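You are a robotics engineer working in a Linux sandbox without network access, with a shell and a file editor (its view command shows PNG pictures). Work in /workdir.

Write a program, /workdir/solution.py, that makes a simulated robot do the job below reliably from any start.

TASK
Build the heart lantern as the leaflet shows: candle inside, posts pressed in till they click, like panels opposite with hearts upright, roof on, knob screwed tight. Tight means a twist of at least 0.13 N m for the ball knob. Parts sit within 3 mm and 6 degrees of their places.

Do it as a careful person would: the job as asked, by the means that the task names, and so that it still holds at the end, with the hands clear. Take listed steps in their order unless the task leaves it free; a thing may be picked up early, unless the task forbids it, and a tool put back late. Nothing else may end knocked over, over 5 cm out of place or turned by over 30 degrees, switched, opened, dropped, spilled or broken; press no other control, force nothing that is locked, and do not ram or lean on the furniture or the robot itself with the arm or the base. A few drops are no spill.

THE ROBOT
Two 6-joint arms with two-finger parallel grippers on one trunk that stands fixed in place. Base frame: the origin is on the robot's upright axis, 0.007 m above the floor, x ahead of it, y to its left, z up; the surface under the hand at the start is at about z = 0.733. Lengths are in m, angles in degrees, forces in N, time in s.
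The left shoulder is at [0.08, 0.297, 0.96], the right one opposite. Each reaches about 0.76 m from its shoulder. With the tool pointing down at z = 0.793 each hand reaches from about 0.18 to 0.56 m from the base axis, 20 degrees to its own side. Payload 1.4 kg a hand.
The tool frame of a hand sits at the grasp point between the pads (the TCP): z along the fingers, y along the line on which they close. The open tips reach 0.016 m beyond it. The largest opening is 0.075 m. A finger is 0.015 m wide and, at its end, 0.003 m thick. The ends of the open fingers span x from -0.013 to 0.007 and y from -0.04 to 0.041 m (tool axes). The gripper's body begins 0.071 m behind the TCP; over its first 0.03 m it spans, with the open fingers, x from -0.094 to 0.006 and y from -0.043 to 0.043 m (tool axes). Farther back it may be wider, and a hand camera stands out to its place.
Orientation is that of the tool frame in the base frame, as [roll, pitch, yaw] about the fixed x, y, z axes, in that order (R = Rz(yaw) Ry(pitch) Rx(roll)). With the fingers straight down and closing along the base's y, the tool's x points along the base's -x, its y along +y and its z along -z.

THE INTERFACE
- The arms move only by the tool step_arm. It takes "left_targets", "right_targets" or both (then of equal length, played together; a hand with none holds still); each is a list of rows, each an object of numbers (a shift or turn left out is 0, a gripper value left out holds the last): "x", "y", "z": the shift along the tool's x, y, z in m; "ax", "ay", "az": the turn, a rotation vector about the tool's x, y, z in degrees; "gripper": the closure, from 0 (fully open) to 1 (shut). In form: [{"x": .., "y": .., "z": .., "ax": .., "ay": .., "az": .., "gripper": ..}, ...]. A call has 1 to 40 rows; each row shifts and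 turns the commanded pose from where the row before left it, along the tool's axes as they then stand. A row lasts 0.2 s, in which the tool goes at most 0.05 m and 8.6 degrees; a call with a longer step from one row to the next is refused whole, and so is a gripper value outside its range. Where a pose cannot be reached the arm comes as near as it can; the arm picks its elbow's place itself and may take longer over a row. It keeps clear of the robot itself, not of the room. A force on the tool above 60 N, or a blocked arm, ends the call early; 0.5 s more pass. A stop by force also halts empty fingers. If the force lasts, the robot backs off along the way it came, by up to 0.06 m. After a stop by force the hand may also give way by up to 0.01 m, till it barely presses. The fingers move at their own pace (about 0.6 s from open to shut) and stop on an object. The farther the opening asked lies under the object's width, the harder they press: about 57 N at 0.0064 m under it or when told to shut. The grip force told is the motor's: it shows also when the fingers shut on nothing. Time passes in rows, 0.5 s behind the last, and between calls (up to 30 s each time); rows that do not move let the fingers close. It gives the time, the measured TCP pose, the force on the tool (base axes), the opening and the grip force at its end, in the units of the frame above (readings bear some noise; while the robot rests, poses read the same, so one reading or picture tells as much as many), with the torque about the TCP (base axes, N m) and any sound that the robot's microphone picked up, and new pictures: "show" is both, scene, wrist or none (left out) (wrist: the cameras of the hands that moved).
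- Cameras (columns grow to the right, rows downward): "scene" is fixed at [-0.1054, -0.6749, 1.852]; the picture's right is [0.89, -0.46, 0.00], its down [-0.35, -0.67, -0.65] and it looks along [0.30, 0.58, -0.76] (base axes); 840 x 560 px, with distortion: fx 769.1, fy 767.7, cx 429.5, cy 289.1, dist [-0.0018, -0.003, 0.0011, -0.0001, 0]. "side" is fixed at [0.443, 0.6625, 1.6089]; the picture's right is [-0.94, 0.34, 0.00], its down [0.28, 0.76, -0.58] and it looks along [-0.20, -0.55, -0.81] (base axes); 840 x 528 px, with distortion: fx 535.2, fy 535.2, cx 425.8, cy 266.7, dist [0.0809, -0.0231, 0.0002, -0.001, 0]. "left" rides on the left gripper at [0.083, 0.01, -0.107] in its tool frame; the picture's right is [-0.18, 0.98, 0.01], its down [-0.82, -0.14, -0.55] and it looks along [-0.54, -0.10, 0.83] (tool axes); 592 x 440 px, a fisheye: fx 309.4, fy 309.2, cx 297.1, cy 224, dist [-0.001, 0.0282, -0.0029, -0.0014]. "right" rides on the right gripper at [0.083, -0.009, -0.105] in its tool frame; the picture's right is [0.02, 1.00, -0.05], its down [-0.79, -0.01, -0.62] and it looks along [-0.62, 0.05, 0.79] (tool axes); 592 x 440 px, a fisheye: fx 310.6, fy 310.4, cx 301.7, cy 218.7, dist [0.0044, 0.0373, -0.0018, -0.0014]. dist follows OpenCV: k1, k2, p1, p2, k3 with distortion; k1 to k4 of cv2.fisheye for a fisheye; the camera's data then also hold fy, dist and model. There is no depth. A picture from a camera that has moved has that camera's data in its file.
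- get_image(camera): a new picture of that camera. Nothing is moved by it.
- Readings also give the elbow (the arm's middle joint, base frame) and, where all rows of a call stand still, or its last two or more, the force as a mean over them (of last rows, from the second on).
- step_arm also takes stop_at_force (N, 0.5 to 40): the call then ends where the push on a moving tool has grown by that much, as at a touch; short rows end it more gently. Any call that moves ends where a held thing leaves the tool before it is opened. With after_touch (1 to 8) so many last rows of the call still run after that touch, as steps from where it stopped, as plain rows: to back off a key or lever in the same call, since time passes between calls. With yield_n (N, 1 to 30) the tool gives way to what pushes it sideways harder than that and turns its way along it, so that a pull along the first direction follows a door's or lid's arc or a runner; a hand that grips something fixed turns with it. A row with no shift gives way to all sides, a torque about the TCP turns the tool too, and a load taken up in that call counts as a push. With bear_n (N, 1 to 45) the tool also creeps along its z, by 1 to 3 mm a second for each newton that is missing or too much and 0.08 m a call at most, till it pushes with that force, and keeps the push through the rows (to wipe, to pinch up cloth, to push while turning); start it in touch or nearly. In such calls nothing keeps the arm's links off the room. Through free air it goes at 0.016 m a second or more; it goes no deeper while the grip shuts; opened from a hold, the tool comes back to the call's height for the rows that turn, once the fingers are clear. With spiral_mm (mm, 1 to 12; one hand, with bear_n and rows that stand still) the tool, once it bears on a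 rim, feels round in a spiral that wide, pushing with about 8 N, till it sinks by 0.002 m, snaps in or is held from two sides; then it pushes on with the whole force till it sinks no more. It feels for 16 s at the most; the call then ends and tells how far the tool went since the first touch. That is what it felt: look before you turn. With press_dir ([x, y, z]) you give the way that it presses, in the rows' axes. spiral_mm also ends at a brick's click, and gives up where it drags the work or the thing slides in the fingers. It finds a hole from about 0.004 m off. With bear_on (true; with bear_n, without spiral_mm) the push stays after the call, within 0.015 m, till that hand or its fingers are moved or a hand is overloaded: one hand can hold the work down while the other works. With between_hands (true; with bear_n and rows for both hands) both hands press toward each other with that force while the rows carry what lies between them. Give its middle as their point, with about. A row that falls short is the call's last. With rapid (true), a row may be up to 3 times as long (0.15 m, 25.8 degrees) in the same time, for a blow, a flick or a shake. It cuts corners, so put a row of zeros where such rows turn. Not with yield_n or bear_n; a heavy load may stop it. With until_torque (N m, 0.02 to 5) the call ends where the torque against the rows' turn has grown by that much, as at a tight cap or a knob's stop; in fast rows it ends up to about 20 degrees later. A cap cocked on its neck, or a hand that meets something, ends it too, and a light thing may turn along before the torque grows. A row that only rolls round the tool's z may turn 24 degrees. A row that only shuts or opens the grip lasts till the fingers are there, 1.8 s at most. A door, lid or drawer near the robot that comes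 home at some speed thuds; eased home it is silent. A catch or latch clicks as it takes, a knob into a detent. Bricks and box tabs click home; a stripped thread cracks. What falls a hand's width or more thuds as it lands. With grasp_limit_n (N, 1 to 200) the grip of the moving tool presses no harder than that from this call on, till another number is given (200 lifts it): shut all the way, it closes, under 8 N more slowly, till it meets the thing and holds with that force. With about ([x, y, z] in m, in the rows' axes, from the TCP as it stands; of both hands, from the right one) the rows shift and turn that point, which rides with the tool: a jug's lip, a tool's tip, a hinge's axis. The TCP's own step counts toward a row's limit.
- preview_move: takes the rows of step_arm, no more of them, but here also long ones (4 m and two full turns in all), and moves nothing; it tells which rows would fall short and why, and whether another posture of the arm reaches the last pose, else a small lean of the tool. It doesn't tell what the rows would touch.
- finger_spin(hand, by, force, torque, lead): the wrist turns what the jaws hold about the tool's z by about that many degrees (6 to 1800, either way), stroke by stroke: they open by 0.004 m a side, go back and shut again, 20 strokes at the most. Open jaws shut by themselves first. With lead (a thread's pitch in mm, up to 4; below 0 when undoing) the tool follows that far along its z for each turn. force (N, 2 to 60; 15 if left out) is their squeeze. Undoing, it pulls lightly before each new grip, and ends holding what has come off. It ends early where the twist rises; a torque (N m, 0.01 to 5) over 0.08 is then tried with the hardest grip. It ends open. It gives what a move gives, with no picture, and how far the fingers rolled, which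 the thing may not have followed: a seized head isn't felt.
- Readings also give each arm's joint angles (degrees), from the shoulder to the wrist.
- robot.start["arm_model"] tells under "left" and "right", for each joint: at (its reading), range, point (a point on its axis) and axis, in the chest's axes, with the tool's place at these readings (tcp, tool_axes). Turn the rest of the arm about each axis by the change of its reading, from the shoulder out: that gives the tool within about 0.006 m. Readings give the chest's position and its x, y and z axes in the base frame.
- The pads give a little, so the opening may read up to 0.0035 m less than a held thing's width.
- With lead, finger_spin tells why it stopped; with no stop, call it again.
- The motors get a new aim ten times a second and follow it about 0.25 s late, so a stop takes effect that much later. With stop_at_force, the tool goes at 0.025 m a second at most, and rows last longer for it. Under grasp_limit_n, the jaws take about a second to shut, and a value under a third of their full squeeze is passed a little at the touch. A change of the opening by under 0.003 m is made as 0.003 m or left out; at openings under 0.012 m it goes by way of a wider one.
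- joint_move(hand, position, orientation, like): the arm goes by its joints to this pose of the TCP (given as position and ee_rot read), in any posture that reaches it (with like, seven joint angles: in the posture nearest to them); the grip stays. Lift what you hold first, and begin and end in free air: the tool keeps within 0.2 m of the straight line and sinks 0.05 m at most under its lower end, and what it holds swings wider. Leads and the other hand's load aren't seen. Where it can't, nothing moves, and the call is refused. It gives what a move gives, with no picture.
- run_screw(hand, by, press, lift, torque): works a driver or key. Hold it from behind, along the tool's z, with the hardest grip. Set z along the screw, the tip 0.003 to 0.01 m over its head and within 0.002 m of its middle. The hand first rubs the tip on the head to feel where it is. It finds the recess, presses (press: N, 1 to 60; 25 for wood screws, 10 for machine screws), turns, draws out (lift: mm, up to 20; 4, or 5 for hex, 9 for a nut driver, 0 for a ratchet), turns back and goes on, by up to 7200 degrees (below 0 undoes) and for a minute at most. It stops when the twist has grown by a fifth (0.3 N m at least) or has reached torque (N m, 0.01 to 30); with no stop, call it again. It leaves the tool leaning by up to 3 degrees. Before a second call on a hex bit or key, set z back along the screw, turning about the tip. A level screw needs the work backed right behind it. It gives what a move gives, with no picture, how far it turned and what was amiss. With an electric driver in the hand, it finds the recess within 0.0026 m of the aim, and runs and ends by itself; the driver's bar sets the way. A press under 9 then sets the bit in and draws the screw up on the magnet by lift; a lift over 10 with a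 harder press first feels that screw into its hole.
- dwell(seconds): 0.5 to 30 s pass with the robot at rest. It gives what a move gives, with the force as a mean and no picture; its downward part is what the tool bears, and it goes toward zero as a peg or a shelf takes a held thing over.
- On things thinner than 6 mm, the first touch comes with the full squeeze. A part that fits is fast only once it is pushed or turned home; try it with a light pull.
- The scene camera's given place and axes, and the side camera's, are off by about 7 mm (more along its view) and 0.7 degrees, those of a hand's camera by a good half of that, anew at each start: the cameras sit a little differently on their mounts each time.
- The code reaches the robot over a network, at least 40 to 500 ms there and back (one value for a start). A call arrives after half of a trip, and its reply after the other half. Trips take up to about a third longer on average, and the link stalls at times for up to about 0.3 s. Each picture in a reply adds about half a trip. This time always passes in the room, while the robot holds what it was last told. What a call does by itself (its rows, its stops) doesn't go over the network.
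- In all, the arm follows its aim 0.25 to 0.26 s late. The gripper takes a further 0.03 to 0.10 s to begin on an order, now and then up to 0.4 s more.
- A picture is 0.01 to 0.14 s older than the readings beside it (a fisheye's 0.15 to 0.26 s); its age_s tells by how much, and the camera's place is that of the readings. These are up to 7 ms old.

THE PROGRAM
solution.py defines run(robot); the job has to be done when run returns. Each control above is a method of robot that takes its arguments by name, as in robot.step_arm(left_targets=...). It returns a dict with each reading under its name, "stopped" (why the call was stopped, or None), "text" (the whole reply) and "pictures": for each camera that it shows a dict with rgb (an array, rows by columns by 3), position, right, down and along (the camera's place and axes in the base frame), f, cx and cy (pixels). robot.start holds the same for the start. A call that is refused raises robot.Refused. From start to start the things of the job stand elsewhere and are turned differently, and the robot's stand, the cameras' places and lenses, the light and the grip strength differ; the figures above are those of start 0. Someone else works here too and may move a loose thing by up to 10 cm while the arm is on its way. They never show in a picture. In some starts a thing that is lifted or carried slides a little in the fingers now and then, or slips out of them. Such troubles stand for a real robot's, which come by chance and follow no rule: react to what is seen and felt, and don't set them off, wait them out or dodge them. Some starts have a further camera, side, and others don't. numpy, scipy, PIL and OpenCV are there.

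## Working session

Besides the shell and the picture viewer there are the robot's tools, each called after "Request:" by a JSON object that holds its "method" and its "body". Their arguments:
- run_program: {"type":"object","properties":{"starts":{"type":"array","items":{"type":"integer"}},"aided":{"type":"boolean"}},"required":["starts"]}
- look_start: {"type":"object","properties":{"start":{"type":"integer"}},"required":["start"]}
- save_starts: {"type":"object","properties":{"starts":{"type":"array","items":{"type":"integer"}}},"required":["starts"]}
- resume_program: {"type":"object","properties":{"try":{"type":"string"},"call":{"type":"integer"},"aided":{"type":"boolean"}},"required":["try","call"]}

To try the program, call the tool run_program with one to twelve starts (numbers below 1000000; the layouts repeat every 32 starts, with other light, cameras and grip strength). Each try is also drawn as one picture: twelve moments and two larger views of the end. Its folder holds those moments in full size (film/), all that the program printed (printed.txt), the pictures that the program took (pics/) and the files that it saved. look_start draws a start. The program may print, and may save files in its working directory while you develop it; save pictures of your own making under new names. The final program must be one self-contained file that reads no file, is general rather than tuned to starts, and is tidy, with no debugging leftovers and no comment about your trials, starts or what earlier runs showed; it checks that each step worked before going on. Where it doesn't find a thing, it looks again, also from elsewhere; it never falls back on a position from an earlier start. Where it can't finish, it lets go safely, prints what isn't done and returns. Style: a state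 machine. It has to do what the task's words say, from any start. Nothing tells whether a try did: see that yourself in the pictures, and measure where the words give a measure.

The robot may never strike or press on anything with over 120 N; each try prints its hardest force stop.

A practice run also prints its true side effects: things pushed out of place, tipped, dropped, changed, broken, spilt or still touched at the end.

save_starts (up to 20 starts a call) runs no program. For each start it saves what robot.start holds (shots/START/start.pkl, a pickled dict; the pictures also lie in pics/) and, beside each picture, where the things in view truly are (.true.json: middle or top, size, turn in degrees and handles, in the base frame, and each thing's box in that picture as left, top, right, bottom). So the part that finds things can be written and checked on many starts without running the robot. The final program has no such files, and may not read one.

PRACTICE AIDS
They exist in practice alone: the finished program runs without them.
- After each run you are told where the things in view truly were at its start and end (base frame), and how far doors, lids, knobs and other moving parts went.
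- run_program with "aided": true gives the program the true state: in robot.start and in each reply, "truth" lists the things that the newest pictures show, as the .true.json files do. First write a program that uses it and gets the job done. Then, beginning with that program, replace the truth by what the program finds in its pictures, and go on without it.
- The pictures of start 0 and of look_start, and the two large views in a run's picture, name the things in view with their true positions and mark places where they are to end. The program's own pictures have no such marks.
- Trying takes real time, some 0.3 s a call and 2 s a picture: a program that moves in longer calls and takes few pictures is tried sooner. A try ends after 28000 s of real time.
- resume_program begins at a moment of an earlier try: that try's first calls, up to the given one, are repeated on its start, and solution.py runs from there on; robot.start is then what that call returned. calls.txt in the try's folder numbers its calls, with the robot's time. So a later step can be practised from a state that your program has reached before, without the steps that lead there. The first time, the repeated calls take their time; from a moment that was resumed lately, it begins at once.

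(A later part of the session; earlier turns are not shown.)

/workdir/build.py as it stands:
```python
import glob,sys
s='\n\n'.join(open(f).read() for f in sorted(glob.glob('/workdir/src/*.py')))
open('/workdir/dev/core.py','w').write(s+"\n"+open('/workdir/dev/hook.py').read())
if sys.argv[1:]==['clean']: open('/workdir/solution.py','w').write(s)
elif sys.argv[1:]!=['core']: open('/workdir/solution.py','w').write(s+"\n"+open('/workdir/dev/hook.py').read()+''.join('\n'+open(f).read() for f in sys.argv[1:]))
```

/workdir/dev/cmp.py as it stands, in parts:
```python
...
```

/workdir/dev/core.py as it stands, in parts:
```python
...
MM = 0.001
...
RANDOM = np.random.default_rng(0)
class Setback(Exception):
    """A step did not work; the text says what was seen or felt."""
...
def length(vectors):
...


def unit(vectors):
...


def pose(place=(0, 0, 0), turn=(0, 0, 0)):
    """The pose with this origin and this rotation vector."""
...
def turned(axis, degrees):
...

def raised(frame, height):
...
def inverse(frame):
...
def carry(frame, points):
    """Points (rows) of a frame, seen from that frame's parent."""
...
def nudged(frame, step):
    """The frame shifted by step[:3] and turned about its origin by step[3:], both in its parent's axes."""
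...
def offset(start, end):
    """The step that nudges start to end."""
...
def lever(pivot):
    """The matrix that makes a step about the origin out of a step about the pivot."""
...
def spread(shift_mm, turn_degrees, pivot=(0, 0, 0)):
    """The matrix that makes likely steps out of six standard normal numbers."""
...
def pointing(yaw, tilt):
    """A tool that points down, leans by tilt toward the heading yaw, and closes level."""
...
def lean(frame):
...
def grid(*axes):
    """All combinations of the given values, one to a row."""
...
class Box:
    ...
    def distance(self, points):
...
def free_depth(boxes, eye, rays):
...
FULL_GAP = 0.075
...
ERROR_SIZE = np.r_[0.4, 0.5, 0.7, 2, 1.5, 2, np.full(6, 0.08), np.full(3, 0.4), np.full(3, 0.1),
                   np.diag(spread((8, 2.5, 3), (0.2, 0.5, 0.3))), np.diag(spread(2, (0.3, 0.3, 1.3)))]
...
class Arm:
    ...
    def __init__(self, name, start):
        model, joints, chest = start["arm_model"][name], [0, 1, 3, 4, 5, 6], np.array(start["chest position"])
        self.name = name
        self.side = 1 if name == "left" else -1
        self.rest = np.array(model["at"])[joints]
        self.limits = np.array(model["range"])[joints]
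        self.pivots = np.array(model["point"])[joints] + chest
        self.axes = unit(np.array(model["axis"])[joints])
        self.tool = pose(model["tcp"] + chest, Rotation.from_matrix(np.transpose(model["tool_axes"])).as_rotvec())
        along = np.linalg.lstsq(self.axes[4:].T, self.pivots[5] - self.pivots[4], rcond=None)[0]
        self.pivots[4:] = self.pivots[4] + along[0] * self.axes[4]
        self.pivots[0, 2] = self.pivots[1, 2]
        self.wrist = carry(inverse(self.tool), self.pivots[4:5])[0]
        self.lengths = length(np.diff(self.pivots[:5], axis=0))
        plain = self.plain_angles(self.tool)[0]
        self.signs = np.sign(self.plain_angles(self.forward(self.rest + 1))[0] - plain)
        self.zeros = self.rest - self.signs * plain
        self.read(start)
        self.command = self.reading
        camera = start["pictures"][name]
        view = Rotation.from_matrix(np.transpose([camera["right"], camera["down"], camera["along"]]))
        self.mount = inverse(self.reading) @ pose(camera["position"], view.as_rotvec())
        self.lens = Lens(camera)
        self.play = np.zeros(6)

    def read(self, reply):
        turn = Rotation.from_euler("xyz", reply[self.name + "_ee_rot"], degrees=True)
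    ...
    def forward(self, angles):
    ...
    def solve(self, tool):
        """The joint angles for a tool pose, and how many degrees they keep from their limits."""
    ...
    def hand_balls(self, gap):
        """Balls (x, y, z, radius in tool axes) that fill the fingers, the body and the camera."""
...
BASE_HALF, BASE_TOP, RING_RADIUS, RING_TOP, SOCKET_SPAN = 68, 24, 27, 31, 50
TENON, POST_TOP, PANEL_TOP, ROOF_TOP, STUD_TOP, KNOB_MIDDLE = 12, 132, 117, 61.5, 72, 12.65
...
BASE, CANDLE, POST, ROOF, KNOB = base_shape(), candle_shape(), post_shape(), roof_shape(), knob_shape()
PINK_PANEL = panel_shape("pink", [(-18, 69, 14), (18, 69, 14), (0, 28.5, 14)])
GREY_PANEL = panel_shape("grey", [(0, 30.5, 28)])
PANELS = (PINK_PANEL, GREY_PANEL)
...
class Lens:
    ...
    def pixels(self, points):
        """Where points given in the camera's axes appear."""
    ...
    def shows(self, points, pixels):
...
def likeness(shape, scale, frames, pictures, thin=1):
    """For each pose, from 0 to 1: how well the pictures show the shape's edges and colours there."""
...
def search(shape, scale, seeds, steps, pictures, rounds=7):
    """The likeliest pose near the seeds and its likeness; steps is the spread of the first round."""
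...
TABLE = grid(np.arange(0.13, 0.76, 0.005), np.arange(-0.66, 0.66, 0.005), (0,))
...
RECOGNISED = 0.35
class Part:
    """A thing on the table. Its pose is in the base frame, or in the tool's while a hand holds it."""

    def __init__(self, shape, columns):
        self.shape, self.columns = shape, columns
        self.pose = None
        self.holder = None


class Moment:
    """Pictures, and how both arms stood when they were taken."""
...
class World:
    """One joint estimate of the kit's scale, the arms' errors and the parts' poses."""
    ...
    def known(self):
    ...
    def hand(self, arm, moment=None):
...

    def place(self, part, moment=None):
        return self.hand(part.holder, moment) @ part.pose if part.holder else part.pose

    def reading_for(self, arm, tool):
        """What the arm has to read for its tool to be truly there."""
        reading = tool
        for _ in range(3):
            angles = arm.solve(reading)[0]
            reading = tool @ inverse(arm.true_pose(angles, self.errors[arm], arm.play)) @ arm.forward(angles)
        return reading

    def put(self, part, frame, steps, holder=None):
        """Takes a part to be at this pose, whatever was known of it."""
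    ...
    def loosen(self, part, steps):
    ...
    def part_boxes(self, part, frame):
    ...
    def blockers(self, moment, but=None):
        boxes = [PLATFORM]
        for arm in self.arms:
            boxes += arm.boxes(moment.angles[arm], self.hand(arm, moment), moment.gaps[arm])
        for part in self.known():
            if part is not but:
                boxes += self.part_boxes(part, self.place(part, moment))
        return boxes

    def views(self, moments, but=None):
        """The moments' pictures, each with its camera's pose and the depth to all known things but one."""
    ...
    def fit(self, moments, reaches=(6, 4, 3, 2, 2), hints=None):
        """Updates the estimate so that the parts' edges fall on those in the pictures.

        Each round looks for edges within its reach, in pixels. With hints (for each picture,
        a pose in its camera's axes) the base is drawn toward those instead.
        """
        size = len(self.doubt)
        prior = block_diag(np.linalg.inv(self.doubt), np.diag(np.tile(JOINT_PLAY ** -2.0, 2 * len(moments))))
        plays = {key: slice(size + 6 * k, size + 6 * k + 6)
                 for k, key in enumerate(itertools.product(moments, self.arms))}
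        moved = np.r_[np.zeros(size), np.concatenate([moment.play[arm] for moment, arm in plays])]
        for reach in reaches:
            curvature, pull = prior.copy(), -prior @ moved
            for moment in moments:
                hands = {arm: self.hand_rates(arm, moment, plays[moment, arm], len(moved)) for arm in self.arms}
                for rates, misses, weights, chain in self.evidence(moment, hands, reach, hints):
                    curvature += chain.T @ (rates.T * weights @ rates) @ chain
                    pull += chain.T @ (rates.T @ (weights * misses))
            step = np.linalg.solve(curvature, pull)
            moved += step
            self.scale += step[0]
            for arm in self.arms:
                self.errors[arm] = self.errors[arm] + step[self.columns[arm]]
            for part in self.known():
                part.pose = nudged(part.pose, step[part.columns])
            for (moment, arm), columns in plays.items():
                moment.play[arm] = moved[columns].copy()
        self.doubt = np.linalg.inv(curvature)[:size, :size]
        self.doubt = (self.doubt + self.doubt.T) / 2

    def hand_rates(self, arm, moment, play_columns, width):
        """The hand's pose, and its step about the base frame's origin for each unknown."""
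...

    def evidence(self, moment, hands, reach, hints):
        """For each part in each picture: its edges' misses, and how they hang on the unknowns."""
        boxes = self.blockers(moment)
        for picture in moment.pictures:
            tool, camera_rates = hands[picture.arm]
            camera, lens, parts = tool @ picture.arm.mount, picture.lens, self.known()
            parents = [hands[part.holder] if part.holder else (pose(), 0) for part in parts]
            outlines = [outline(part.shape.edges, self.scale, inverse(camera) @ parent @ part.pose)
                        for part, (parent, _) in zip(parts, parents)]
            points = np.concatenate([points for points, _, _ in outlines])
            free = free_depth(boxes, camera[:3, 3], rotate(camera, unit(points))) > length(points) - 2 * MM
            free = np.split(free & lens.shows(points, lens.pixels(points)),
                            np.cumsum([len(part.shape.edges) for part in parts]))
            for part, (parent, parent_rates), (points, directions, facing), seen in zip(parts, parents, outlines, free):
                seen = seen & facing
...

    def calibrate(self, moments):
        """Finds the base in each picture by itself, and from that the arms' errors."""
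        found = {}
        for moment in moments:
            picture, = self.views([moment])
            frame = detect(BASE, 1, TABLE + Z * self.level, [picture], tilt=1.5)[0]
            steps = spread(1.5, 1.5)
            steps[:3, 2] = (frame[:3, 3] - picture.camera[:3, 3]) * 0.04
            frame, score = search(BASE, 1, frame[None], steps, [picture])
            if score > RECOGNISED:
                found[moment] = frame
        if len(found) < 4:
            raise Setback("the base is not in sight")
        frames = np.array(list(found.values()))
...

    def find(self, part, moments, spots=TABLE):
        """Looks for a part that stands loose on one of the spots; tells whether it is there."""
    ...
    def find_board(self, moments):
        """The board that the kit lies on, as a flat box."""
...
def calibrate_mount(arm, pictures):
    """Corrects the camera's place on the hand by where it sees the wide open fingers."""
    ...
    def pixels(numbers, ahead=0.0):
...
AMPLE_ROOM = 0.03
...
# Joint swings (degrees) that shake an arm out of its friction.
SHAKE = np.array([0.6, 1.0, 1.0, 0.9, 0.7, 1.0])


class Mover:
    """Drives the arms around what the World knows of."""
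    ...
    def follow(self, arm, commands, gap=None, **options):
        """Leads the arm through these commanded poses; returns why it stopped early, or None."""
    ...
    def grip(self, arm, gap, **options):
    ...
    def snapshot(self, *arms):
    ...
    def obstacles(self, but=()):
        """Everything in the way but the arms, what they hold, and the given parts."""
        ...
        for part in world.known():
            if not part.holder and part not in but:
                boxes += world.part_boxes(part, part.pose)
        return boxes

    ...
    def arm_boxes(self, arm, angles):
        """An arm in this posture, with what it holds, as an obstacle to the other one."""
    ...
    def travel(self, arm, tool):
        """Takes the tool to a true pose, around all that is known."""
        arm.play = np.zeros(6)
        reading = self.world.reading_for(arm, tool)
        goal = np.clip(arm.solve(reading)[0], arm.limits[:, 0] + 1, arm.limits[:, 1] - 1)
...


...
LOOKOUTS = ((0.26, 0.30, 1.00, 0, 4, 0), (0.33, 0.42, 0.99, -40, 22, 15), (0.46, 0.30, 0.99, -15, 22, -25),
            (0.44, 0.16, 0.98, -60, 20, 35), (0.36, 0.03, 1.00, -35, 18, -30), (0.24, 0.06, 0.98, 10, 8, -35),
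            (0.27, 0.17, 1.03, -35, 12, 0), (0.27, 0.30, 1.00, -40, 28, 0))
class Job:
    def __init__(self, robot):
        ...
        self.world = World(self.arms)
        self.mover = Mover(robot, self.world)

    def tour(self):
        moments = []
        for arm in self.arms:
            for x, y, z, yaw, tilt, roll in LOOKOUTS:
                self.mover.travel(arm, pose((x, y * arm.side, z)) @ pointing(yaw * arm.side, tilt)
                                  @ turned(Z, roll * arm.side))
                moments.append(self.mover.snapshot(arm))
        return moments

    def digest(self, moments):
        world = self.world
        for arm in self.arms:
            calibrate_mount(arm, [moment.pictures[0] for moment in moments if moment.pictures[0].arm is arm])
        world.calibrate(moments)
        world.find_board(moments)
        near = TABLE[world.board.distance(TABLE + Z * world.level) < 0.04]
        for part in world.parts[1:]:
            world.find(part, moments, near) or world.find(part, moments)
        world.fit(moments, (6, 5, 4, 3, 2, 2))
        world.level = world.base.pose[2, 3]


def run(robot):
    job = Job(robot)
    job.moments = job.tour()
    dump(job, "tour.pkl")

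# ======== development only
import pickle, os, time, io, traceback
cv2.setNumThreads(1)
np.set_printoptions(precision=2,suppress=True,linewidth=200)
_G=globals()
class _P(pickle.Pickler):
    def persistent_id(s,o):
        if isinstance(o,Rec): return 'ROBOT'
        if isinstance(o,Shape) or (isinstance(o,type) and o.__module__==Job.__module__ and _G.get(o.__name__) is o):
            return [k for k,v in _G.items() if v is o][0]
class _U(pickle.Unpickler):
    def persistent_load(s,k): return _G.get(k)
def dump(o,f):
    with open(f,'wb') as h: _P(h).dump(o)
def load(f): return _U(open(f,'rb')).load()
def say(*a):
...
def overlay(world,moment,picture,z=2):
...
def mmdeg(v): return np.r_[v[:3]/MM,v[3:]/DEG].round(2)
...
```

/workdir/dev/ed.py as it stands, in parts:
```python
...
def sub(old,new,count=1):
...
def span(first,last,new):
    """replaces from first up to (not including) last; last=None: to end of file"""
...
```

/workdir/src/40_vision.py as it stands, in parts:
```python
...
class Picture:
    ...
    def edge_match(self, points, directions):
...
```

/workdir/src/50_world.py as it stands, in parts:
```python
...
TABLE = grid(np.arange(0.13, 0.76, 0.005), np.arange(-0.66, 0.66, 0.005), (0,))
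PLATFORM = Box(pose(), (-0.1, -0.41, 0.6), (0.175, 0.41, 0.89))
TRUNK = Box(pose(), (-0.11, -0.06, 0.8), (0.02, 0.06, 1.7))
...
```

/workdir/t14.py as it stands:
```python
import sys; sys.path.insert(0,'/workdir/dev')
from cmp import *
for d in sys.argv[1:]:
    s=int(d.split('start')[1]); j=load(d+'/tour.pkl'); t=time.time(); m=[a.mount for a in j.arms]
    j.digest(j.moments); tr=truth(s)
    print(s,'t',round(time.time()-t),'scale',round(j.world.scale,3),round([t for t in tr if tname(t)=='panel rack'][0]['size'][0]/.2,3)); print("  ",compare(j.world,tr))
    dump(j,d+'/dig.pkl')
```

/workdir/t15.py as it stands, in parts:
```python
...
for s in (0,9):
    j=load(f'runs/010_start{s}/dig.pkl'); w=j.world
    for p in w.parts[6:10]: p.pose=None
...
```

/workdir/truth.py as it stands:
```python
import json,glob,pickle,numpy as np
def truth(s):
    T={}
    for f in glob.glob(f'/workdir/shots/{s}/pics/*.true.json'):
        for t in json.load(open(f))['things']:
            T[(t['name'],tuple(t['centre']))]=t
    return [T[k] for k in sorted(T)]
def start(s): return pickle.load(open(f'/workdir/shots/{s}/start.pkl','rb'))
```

```bash
cd /workdir && export OMP_NUM_THREADS=1 OPENBLAS_NUM_THREADS=1
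PYTHONPATH=dev python3 - <<'E'
from ed import *
sub('''    """A thing on the table. Its pose is in the base frame, or in the tool's while a hand holds it."""''','''    """A thing of the kit. Its pose counts from its holder (an arm's tool or the lantern's base), if any."""''')
span('    def place(self, part','    def reading_for','''    def place(self, part, moment=None):
        if part.holder in self.arms:
            return self.hand(part.holder, moment) @ part.pose
        return part.holder.pose @ part.pose if part.holder else part.pose

''')
sub('''            if part is not but:
''','''            if but is None or but not in (part, part.holder):
''')
sub('''                hands = {arm: self.hand_rates(arm, moment, plays[moment, arm], len(moved)) for arm in self.arms}
                for rates, misses, weights, chain in self.evidence(moment, hands, reach, hints):''','''                holders = {arm: self.hand_rates(arm, moment, plays[moment, arm], len(moved)) for arm in self.arms}
                holders[None] = pose(), 0
                holders[self.base] = self.base.pose, lever(self.base.pose[:3, 3]) @ np.eye(len(moved))[self.base.columns]
                for rates, misses, weights, chain in self.evidence(moment, holders, reach, hints):''')
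sub('def evidence(self, moment, hands,','def evidence(self, moment, holders,')
sub('= hands[picture.arm]','= holders[picture.arm]')
sub('[hands[part.holder] if part.holder else (pose(), 0) for part in parts]','[holders[part.holder] for part in parts]')
sub('''    def calibrate(self, moments):''','''    def update(self, moment, watched):
        """Takes in new pictures; watched gives, for the parts that matter now, how they may have moved.

        Returns those of them that are not there.
        """
        for arm in self.arms:
            self.doubt[self.columns[arm], self.columns[arm]] += np.diag((0.01 * ERROR_SIZE) ** 2)
        for part in self.known():
            self.loosen(part, watched.get(part, spread((0.2, 0.2, 0.05), (0.01, 0.01, 0.1))))
        before = self.scale, dict(self.errors), self.doubt.copy()
        poses = {part: part.pose for part in self.known()}
        self.fit([moment])
        jumps, missing = {}, []
        for part, steps in watched.items():
            pictures, frame = self.views([moment], but=part), self.place(part, moment)
            parent = frame @ inverse(part.pose)
            score = likeness(part.shape, self.scale, frame[None], pictures)[0]
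            other, other_score = search(part.shape, self.scale, frame[None],
                                        3 * np.kron(np.eye(2), parent[:3, :3]) @ steps, pictures)
            part.score = score, other_score
            if other_score < RECOGNISED:
                missing.append(part)
            elif other_score > score + 0.04:
                jumps[part] = inverse(parent) @ other
        if jumps or missing:
            self.scale, self.errors, self.doubt = before
            for part in poses:
                part.pose = None if part in missing and part is not self.base else jumps.get(part, poses[part])
            if self.base not in missing:
                self.fit([moment], (4, 3, 2, 2))
            for part in missing:
                part.pose = poses[part]
        for arm in self.arms:
            arm.play = moment.play[arm]
        self.level = self.base.pose[2, 3]
        return missing

    def calibrate(self, moments):''')
sub('''            if not part.holder and part not in but:
                boxes += world.part_boxes(part, part.pose)''','''            if part.holder not in world.arms and part not in but:
                boxes += world.part_boxes(part, world.place(part))''')
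sub('''        self.play = np.zeros(6)

    def read''','''        self.play, self.lead = np.zeros(6), np.zeros(6)

    def read''')
sub('''        arm.play = np.zeros(6)
        reading =''','''        arm.play, arm.lead = np.zeros(6), np.zeros(6)
        reading =''')
open('src/60_motion.py','a').write('''
    def lift(self, arm, height, pace=0.006, **options):
        """Moves the tool straight up, or down for a height below 0, by pace in each row."""
        heights = np.linspace(0, height, int(abs(height) / pace) + 2)[1:]
        return self.follow(arm, raised(arm.command, heights), **options)

    def shaken(self, arm, commands, sizes, tip):
        """The commands with all joints swinging to and fro, so that the tip (tool axes) hardly moves."""
        angles = arm.solve(commands)[0]
        swings = grid(*[(1, -1)] * 6) * SHAKE
        tips = carry(arm.forward(angles[0] + np.r_[swings, np.zeros((1, 6))]), tip[None])[:, 0]
        swing = swings[length(tips[:-1] - tips[-1]).argmin()]
        beats = np.multiply.outer(sizes * (-1) ** np.arange(len(commands)), swing)
        return commands @ inverse(arm.forward(angles)) @ arm.forward(angles + beats)

    def approach(self, arm, tool, height, tolerance, tip=(0, 0, 0)):
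        """Comes straight down to a true pose, anew with a corrected aim while the tip misses it.

        The arm trails its command; arm.lead is what has to be added to make up for that.
        """
        tip = pose(tip)
        wanted = self.world.reading_for(arm, tool) @ tip
        for attempt in range(6):
            aim = nudged(wanted, arm.lead) @ inverse(tip)
            above = raised(aim, np.full(9, height))
            descent = raised(aim, np.linspace(height, 0, int(height / 0.005) + 2))
            stopped = self.follow(arm, [above[0], *self.shaken(arm, above, np.linspace(1.2, 0.15, 9), tip[:3, 3]), *descent])
            if stopped:
                raise Setback(f"the {arm.name} arm was stopped coming down: {stopped}")
            miss = offset(arm.reading @ tip, wanted)
            say('   approach', attempt, mmdeg(miss), arm.force)
            if length(miss * (1, 1, 0.5, 0.04, 0.04, 0.04)) < tolerance * (1 + 0.15 * attempt):
                return
            arm.lead = arm.lead + np.clip(miss * (0.6 if arm.lead.any() else 1), -MOST_LEAD, MOST_LEAD)

    def vantage(self, arm, points, postures):
        """A tool pose from which the arm's camera sees the points, clear of the other arm's postures.

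        It looks across the view that the other arm's camera has in the last of them.
        """
        other, count = self.other(arm), 4000
        tools = (pointing(RANDOM.uniform(-150, 150, count), RANDOM.uniform(5, 70, count))
                 @ turned(Z, RANDOM.uniform(-70, 70, count)))
        sights = unit(RANDOM.uniform((-0.45, -0.5, 1), (0.45, -0.15, 1), (count, 3))) * RANDOM.uniform(0.2, 0.5, (count, 1))
        middle = points.mean(0)
        tools = pose(middle - carry(tools @ arm.mount, sights[:, None])[:, 0]) @ tools
        angles, margins = arm.solve(tools)
        rays = unit(middle - (tools @ arm.mount)[:, :3, 3])
        other_ray = unit((middle - (other.forward(postures[-1]) @ other.mount)[:3, 3]) * (1, 1, 0))
        merits = (-length(sights) / 0.12 - 1.5 * (rays @ other_ray) ** 2 - 6 * (rays[:, 2] + 0.55) ** 2
                  - length(angles - arm.angles) / 300)
        last = self.arm_boxes(other, postures[-1])
        boxes = self.obstacles() + [box for posture in (other.angles, *postures) for box in self.arm_boxes(other, posture)]
        order = np.argsort(-merits)
        order = order[margins[order] > 7]
        order = order[self.room(arm, angles[order], arm.hand_balls(arm.gap), boxes, tools[order]) >= AMPLE_ROOM][:40]
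        if not len(order):
            raise Setback(f"the {arm.name} arm finds no place to look from")
        blockers = self.obstacles() + last
        for k in order:
            camera = tools[k] @ arm.mount
            local, sight = carry(inverse(camera), points), points - camera[:3, 3]
            depth = free_depth(blockers + arm.boxes(angles[k], tools[k], arm.gap), camera[:3, 3], unit(sight))
            merits[k] += 4 * np.mean(arm.lens.shows(local, arm.lens.pixels(local)) & (depth > length(sight) - 0.012))
        return tools[order[merits[order].argmax()]]
''')
sub('''SHAKE = np.array([0.6, 1.0, 1.0, 0.9, 0.7, 1.0])
''','''SHAKE = np.array([0.6, 1.0, 1.0, 0.9, 0.7, 1.0])
MOST_LEAD = np.diag(spread(4, 1.5))
''')
span('    def tour(self):',None,'''    def tour(self):
        moments = []
        for arm in self.arms:
            for x, y, z, yaw, tilt, roll in LOOKOUTS:
                self.mover.travel(arm, pose((x, y * arm.side, z)) @ pointing(yaw * arm.side, tilt)
                                  @ turned(Z, roll * arm.side))
                moments.append(self.mover.snapshot(arm))
        return moments

    def digest(self, moments):
        world = self.world
        for arm in self.arms:
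            calibrate_mount(arm, [moment.pictures[0] for moment in moments if moment.pictures[0].arm is arm])
        world.calibrate(moments)
        world.find_board(moments)
        near = TABLE[world.board.distance(TABLE + Z * world.level) < 0.04]
        for part in world.parts[1:]:
            world.find(part, moments, near) or world.find(part, moments)
        world.fit(moments, (6, 5, 4, 3, 2, 2))
        world.level = world.base.pose[2, 3]

    def look(self, *parts):
        """Looks with both hand cameras; the given parts have to be about where they are thought to be."""
        watched = {}
        for part in parts:
            if part.holder in self.arms:
                watched[part] = spread((1, 0.1, 1), (0.1, 1, 0.1), -part.pose[:3, 3])
            elif part is self.world.base:
                watched[part] = spread((1.5, 1.5, 0.1), (0.01, 0.01, 1))
            else:
                watched[part] = spread((1, 1, 0.5), (0.5, 0.5, 1.5))
        missing = self.world.update(self.mover.snapshot(*self.arms), watched)
        if missing:
            raise Setback(f"the {missing[0].shape.name} is not where it was")

    # -- states: each returns the next one

    def survey(self):
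        self.digest(self.tour())
        return self.choose

    def choose(self):
        for shapes in ORDER:
            parts = [part for part in self.world.parts if part.shape in shapes]
            if any(part.holder is None for part in parts):
                self.step = self.planner.next_step(parts)
                return self.reach
        return None

    def reach(self):
        step, mover = self.step, self.mover
        watcher = mover.other(step.arm)
        pick, place = step.part.pose @ step.grasp, self.world.base.pose @ step.seat @ step.grasp
        tools = np.array([pick, raised(pick, step.hover), place, raised(place, step.depth + HOVER), raised(place, step.depth)])
        foot = raised(self.world.base.pose @ step.seat, step.depth)
        mover.travel(watcher, mover.vantage(watcher, carry(foot, step.corners), step.arm.solve(tools)[0]))
        mover.grip(step.arm, step.opening)
        mover.travel(step.arm, tools[1])
        self.look(step.part)
        return self.take

    def take(self):
        step, mover, world = self.step, self.mover, self.world
        arm, part = step.arm, step.part
        mover.approach(arm, part.pose @ step.grasp, step.hover, 1.2 * MM)
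        self.look(part)
        slip = offset(pose(), inverse(world.hand(arm)) @ part.pose @ step.grasp)
        mover.grip(arm, 0)
        say('   gap', arm.gap, step.width, 'slip', mmdeg(slip), ROBOT.last[arm.name+'_finger_force'])
        if not -5 * MM < arm.gap - step.width < 3 * MM:
            raise Setback(f"the fingers did not close on the {part.shape.name}")
        held = nudged(pose(), slip * (1, 0, 1, 0, 1, 0)) @ inverse(step.grasp)
        world.put(part, held, spread((1, 0.4, 1), (0.4, 1, 0.5), -held[:3, 3]), arm)
        mover.lift(arm, step.clear, 0.004)
        self.look(part)
        return self.line_up

    def line_up(self):
        step, mover, world = self.step, self.mover, self.world
        arm, part = step.arm, step.part
        mover.travel(arm, raised(world.base.pose @ step.seat @ inverse(part.pose), step.depth + HOVER))
        self.look(part, world.base)
        for _ in range(4):
            tool = raised(world.base.pose @ step.seat @ inverse(part.pose), step.depth + 3 * MM)
            mover.approach(arm, tool, 0.012, step.tolerance, part.pose[:3, 3])
            self.look(part, world.base)
            miss = offset(world.place(part), raised(world.base.pose @ step.seat, step.depth + 3 * MM))
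            say('   lined', mmdeg(miss))
            if length(miss * (1, 1, 0, 0.02, 0.02, 0.03)) < step.tolerance * 1.3:
                break
        return self.insert

    def insert(self):
        return None


def run(robot):
    job = Job(robot)
    state = job.survey
    while state:
        state = state()
''')
sub('''        self.mover = Mover(robot, self.world)
''','''        self.mover = Mover(robot, self.world)
        self.planner = Planner(self.world, self.mover)
        self.step = None
''')
sub('''        self.holder = None

''','''        self.holder = None
        self.seat = None

''')
E
cat > src/65_plan.py <<'E'
# ---------------------------------------------------------------- planning

ORDER = ((CANDLE,), (POST,), PANELS, (ROOF,), (KNOB,))
HOVER = 0.025
WALL_TOP = BASE_TOP - TENON + POST_TOP


class Handling:
    """How a kind of part is held and where it goes, in mm.

    grip: the height of the grasp point on the part; width: what the fingers close on; slack: how
    much wider they open; hover: how far over its grasp the hand is clear of the part; clear: the
    lift that frees it from where it stands; seats: its places in the base, each a quarter turn on;
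    depth: how far it slides into its seat; foot: the half size of what enters first; tolerance:
    how well that has to be lined up.
    """

    def __init__(self, grip, width, slack, hover, clear, seat, seats, depth, foot, tolerance, tilts):
        self.grip, self.width, self.slack, self.hover, self.clear = grip, width, slack, hover, clear
        self.seat, self.seats, self.depth, self.foot, self.tolerance = seat, seats, depth, foot, tolerance
        self.tilts = np.arange(tilts[0], tilts[1] + 1, 5.0)


HANDLING = {
    CANDLE: Handling(44, 44, 22, 68, 25, (0, 0, BASE_TOP), 1, RING_TOP - BASE_TOP, (16, 16), 0.7, (0, 50)),
    POST: Handling(118, 20, 18, 45, 30, (SOCKET_SPAN, SOCKET_SPAN, BASE_TOP - TENON), 4, TENON, (6, 6), 0.4, (-10, 55)),
    PINK_PANEL: Handling(106, 4, 16, 42, 40, (0, SOCKET_SPAN, BASE_TOP), 4, WALL_TOP - BASE_TOP, (44, 2), 0.45, (-60, 60)),
    ROOF: Handling(60, 36, 22, 45, 25, (0, 0, WALL_TOP - 2), 1, 4, (70, 70), 0.7, (0, 45)),
    KNOB: Handling(19, 30, 18, 42, 25, (0, 0, WALL_TOP - 2 + ROOF_TOP), 1, STUD_TOP - ROOF_TOP, (8, 8), 0.5, (0, 45)),
}
HANDLING[GREY_PANEL] = HANDLING[PINK_PANEL]


class Step:
    """One part's way into the lantern: grasp is the tool's pose on the part, seat the part's in the base."""

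    def __init__(self, part, arm, grasp, seat, number, scale):
        handling = HANDLING[part.shape]
        self.part, self.arm, self.grasp, self.seat, self.number = part, arm, grasp, seat, number
        self.width, self.depth = handling.width * scale * MM, handling.depth * scale * MM
        self.opening = min(self.width + handling.slack * MM, FULL_GAP)
        self.hover, self.clear, self.tolerance = handling.hover * MM, handling.clear * MM, handling.tolerance * MM
        self.corners = grid((1, -1), (1, -1), (0,)) * (*handling.foot, 0) * scale * MM


class Planner:
    """Chooses arms, grasps and seats that can be reached with room to spare."""

    def __init__(self, world, mover):
        self.world, self.mover = world, mover

    def ease(self, arm, tools, heights, gap, boxes):
        """For each tool pose, how easily the arm holds it at all these heights over it; -inf if not."""
        flat = tools.reshape(-1, 4, 4)
        ease, alive = np.zeros(len(flat)), np.arange(len(flat))
        for height in heights:
            lifted = raised(flat[alive], height)
            angles, margins = arm.solve(self.world.reading_for(arm, lifted))
            room = np.zeros(len(alive))
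            within = margins > 2
            room[within] = self.mover.room(arm, angles[within], arm.hand_balls(gap), boxes, lifted[within])
            here = -np.maximum(1 - margins / 12, 0) ** 2 - 2 * np.maximum(1 - room / 0.012, 0) ** 2
            ease[alive] = np.minimum(ease[alive], np.where(room > 1 * MM, here, -np.inf))
            alive = alive[room > 1 * MM]
            if not len(alive):
                break
        return ease.reshape(tools.shape[:-2])

    def next_step(self, parts):
        """The easiest next step for parts of one kind, such that the others can follow."""
        world, shape = self.world, parts[0].shape
        handling, size = HANDLING[shape], self.world.scale * MM
        turns = turned(Z, np.arange(0, 360, shape.period or 15))
        grasps = pose(Z * handling.grip * size) @ pointing(0, handling.tilts)
        seats = turned(Z, 90 * np.arange(handling.seats)) @ pose(np.multiply(handling.seat, size))
        gap = min((handling.width * size + handling.slack * MM), FULL_GAP)
        loose = [part for part in parts if part.holder is None]
        free = sorted(set(range(len(seats))) - {part.seat for part in parts if part.holder})
        options = {}
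        for arm in world.arms:
            picks = [self.ease(arm, part.pose @ turns[:, None] @ grasps, (0, handling.hover * MM), gap,
                               self.mover.obstacles(but=[part])) for part in loose]
            places = [self.ease(arm, world.base.pose @ seats[number] @ turns[:, None] @ grasps,
                                (0, handling.depth * size + HOVER), gap, self.mover.obstacles()) for number in free]
            for (part, pick), (number, place) in itertools.product(zip(loose, picks), zip(free, places)):
                merits = pick.max(0) + place.max(0) - ((handling.tilts - 15) / 60) ** 2
                best = merits.argmax()
                if merits[best] > options.get((part, number), (-np.inf,))[0]:
                    first, second = turns[pick[:, best].argmax()], turns[place[:, best].argmax()]
                    step = Step(part, arm, first @ grasps[best], seats[number] @ second @ inverse(first), number, world.scale)
                    options[part, number] = merits[best], step
        schemes = []
        for numbers in itertools.permutations(free):
            pairs = list(zip(loose, numbers))
            kinds = {number: part.shape for part, number in pairs + [(part, part.seat) for part in parts if part.holder]}
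            if all(kinds[number] is kinds[(number + 2) % len(seats)] for number in kinds):
                schemes.append([options.get(pair, (-10, None)) for pair in pairs])
        scheme = max(schemes, key=lambda steps: sum(merit for merit, _ in steps))
        step = max(scheme, key=lambda option: option[0])[1]
        if step is None:
            raise Setback(f"no arm can bring a {shape.name} to its place")
        say('PLAN', step.part.shape.name, step.arm.name, 'seat', step.number, 'tilt', round(180 - lean(step.grasp)), [round(m, 2) for m, _ in scheme])
        return step
E
cat >> dev/hook.py <<'E'
_update=World.update
def _upd(self,moment,watched):
    old={p:p.pose for p in watched}
    r=_update(self,moment,watched); os.makedirs('dbg',exist_ok=True)
    if 'ROBOT' in _G:
        cv2.imwrite(f'dbg/{ROBOT.n:03d}.jpg',np.hstack([overlay(self,moment,p) for p in moment.pictures]),[1,88])
        say('  look',*[f"{p.shape.name} {p.score[0]:.2f}/{p.score[1]:.2f} {mmdeg(offset(old[p],p.pose)).round(1)}" for p in watched],'MISSING' if r else '')
    return r
World.update=_upd
def drive(job,state):
    while state:
        job.state=state.__name__; os.makedirs('st',exist_ok=True); dump(job,f'st/{ROBOT.n:03d}_{state.__name__}.pkl'); say('STATE',state.__name__)
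        state=state()
def resume(f):
    job=load(f); ROBOT.n=int(os.path.basename(f).split('_')[0]); return job
E
cat > dev/x1.py <<'E'
def insert(self):
    step,mover,world=self.step,self.mover,self.world; arm,part=step.arm,step.part
    def rep(t): say('   ',t,mmdeg(offset(world.base.pose@step.seat,world.place(part))),'lag',mmdeg(offset(arm.command,arm.reading))[:3],arm.force,arm.gap)
    if part.shape is CANDLE:
        for k in range(5): mover.lift(arm,-.003,.001); rep(k)
    else:
        for k in range(9):
            mover.lift(arm,-.003,.001); rep(k)
            if arm.force[2]>35: break
        say(ROBOT.last['text'][-300:])
    self.look(part,world.base); rep('seen')
    world.put(part,inverse(world.base.pose)@world.place(part),spread(1,1),world.base); part.seat=step.number
    mover.grip(arm,step.opening); mover.lift(arm,step.hover+.01); self.look(part,world.base); say('   sits',mmdeg(offset(step.seat,part.pose)))
    return self.choose if sum(p.holder is not None for p in world.parts)<3 else None
Job.insert=insert
def _run(robot):
    job=Job(robot); drive(job,job.survey)
E
python3 build.py dev/x1.py && cat > t16.py <<'E'
import sys; sys.path.insert(0,'/workdir/dev')
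from cmp import *
core.say=print
j=load('runs/010_start7/dig.pkl'); j.planner=Planner(j.world,j.mover)
for p in j.world.parts: p.seat=None
for sh in ORDER:
    t=time.time(); st=j.planner.next_step([p for p in j.world.parts if p.shape in sh]); print(time.time()-t)
    place=j.world.base.pose@st.seat@st.grasp; t=time.time(); o=j.mover.other(st.arm); T=j.mover.vantage(o,carry(raised(j.world.base.pose@st.seat,st.depth),st.corners),st.arm.solve(np.array([st.part.pose@st.grasp,place]))[0]); print((T@o.mount)[:3,3],time.time()-t)
E
python3 t16.py
```

```text
Traceback (most recent call last):
  File "/workdir/t16.py", line 7, in <module>
    t=time.time(); st=j.planner.next_step([p for p in j.world.parts if p.shape in sh]); print(time.time()-t)
                      ~~~~~~~~~~~~~~~~~~~^^^^^^^^^^^^^^^^^^^^^^^^^^^^^^^^^^^^^^^^^^^^^
  File "/workdir/dev/core.py", line 1246, in next_step
    raise Setback(f"no arm can bring a {shape.name} to its place")
core.Setback: no arm can bring a candle to its place
```

```bash
cd /workdir && export OMP_NUM_THREADS=1 OPENBLAS_NUM_THREADS=1 && cat > t17.py <<'E'
import sys; sys.path.insert(0,'/workdir/dev')
from cmp import *
ims=[]
for s in (0,6,7,29):
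    j=load(f'runs/010_start{s}/dig.pkl'); w=j.world; V=w.views(j.moments)
    xs,zs,ys=np.arange(.05,.22,.001),np.arange(.95,.70,-.001),np.arange(-.35,.36,.05)
    P=grid(zs,xs,ys)[:,[1,2,0]]; tot=cnt=0
    for p in V:
        p.depth[:]=9; I=inverse(p.camera); L=np.float32(carry(I,P)); m,seen=p.edge_match(L,np.float32(I[:3,1])); seen=seen*(L[:,1]<0.01); tot=tot+(m*seen).reshape(len(zs),len(xs),-1).sum(2); cnt=cnt+seen.reshape(len(zs),len(xs),-1).sum(2)
    M=tot/(cnt+5); k=np.unravel_index(M.argmax(),M.shape); print(s,xs[k[1]],zs[k[0]],M.max(),w.level)
    im=cv2.applyColorMap(cv2.resize(np.clip(M*300,0,255).astype(np.uint8),None,fx=2,fy=2),cv2.COLORMAP_INFERNO); im[::100]=(0,200,0); im[:,::100]=(0,200,0); ims.append(im)
cv2.imwrite('v/a.png',np.hstack(ims))
E
python3 t17.py
```

```text
0 0.1630000000000001 0.7949999999999998 0.668653 0.7418930620243861
6 0.21700000000000014 0.7369999999999998 0.89843386 0.7466459034631867
7 0.1610000000000001 0.8009999999999998 0.6624811 0.7446088196891196
29 0.1610000000000001 0.7949999999999998 0.71626 0.7575830172358782
```

View /workdir/v/a.png

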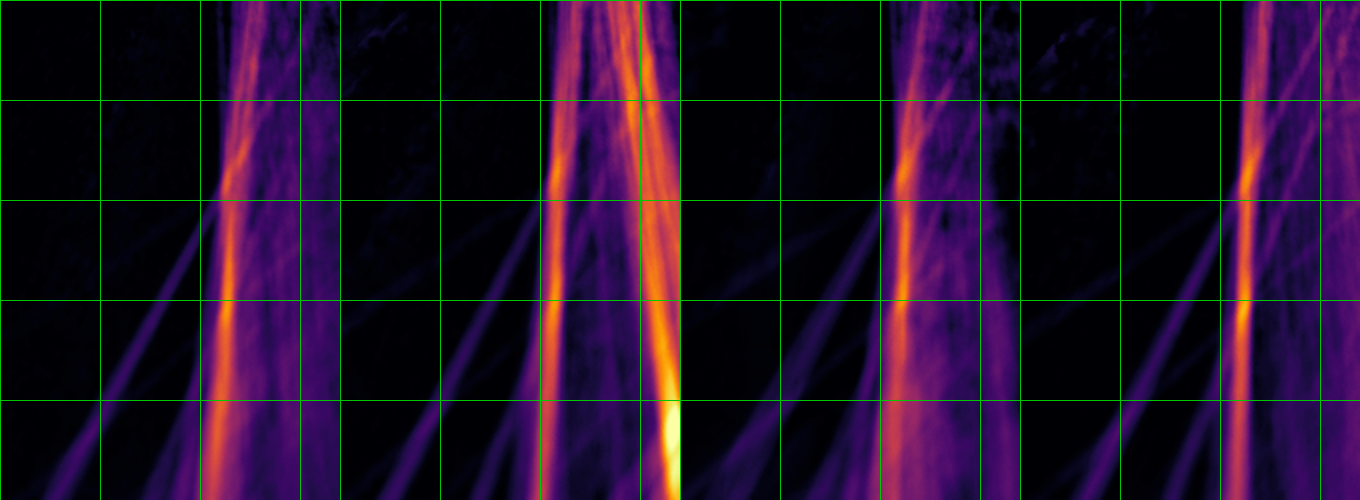

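```bash
cd /workdir && export OMP_NUM_THREADS=1 OPENBLAS_NUM_THREADS=1 && PYTHONPATH=dev python3 - <<'E'
from ed import *
sub("(-0.1, -0.41, 0.6), (0.175, 0.41, 0.89)","(-0.1, -0.41, 0.79), (0.164, 0.41, 0.868)")
sub("(16, 16), 0.7, (0, 50)","(16, 16), 0.7, (-25, 50)")
sub("(8, 8), 0.5, (0, 45)","(8, 8), 0.5, (-25, 45)")
E
python3 build.py dev/x1.py && python3 t16.py
```

```text
PLAN candle left seat 0 tilt 5 [np.float64(-0.27)]
0.0467381477355957
[ 0.44 -0.1   0.95] 0.11772823333740234
PLAN post right seat 1 tilt 15 [np.float64(-0.03), np.float64(-0.03), np.float64(-0.0), np.float64(-0.0)]
0.07290959358215332
[0.37 0.34 0.95] 0.10356640815734863
PLAN pink panel left seat 1 tilt 15 [np.float64(-0.0), -10, np.float64(-0.11), np.float64(-0.4)]
0.06221747398376465
[ 0.25 -0.17  1.01] 0.09305119514465332
PLAN roof right seat 0 tilt 25 [np.float64(-0.03)]
0.017505168914794922
[0.09 0.2  1.02] 0.09016799926757812
PLAN knob right seat 0 tilt 45 [np.float64(-1.09)]
0.041022300720214844
[0.31 0.31 1.08] 0.08171749114990234
```

Request:
{"method": "run_program", "body": {"starts": [26]}}

```text
start 26: the program ran to its end; ended at 494 s after 237 calls; force stops 0; side effects: the hand isn't clear of lantern post; picture: runs/011_start26/film.png
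truly, at the start (base frame, m): lantern base middle [0.405, 0.092, 0.755], turned 102.0 degrees; flameless candle middle [0.345, 0.518, 0.779], turned 23.0 degrees; lantern panel middle [0.387, 0.451, 0.803], turned 15.0 degrees; lantern panel middle [0.395, 0.399, 0.803], turned -165.0 degrees; lantern panel middle [0.421, 0.299, 0.803], turned -165.0 degrees; lantern panel middle [0.398, 0.371, 0.803], turned -171.0 degrees; lantern roof middle [0.384, -0.123, 0.775], turned 100.0 degrees; lantern post middle [0.6, 0.031, 0.811], turned 89.0 degrees; lantern post middle [0.599, -0.025, 0.811], turned 89.0 degrees; lantern post middle [0.598, -0.081, 0.811], turned 95.0 degrees; lantern post middle [0.596, -0.138, 0.811], turned 175.0 degrees; ball knob middle [0.257, 0.246, 0.754], turned 53.0 degrees; lantern project board middle [0.43, 0.144, 0.736], turned -76.0 degrees; panel rack middle [0.402, 0.374, 0.754], turned -75.0 degrees; post rack middle [0.598, -0.053, 0.751], turned -91.0 degrees; lantern leaflet middle [0.757, 0.205, 0.861], turned -78.0 degrees
truly, at the end (base frame, m): lantern base middle [0.405, 0.092, 0.755], turned 102.0 degrees; flameless candle middle [0.404, 0.092, 0.802], turned 33.0 degrees; lantern panel middle [0.387, 0.451, 0.803], turned 15.0 degrees; lantern panel middle [0.395, 0.399, 0.803], turned -165.0 degrees; lantern panel middle [0.422, 0.299, 0.803], turned -165.0 degrees; lantern panel middle [0.398, 0.371, 0.803], turned -171.0 degrees; lantern roof middle [0.384, -0.123, 0.775], turned 100.0 degrees; lantern post middle [0.6, 0.03, 0.811], turned 88.0 degrees; lantern post middle [0.599, -0.026, 0.811], turned 89.0 degrees; lantern post middle [0.46, 0.056, 0.815], turned 102.0 degrees; lantern post middle [0.349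, 0.129, 0.815], turned -77.0 degrees; ball knob middle [0.257, 0.247, 0.754], turned 53.0 degrees; lantern project board middle [0.43, 0.144, 0.736], turned -76.0 degrees; panel rack middle [0.402, 0.374, 0.754], turned -75.0 degrees; post rack middle [0.598, -0.054, 0.751], turned -91.0 degrees; lantern leaflet middle [0.757, 0.205, 0.861], turned -78.0 degrees
```

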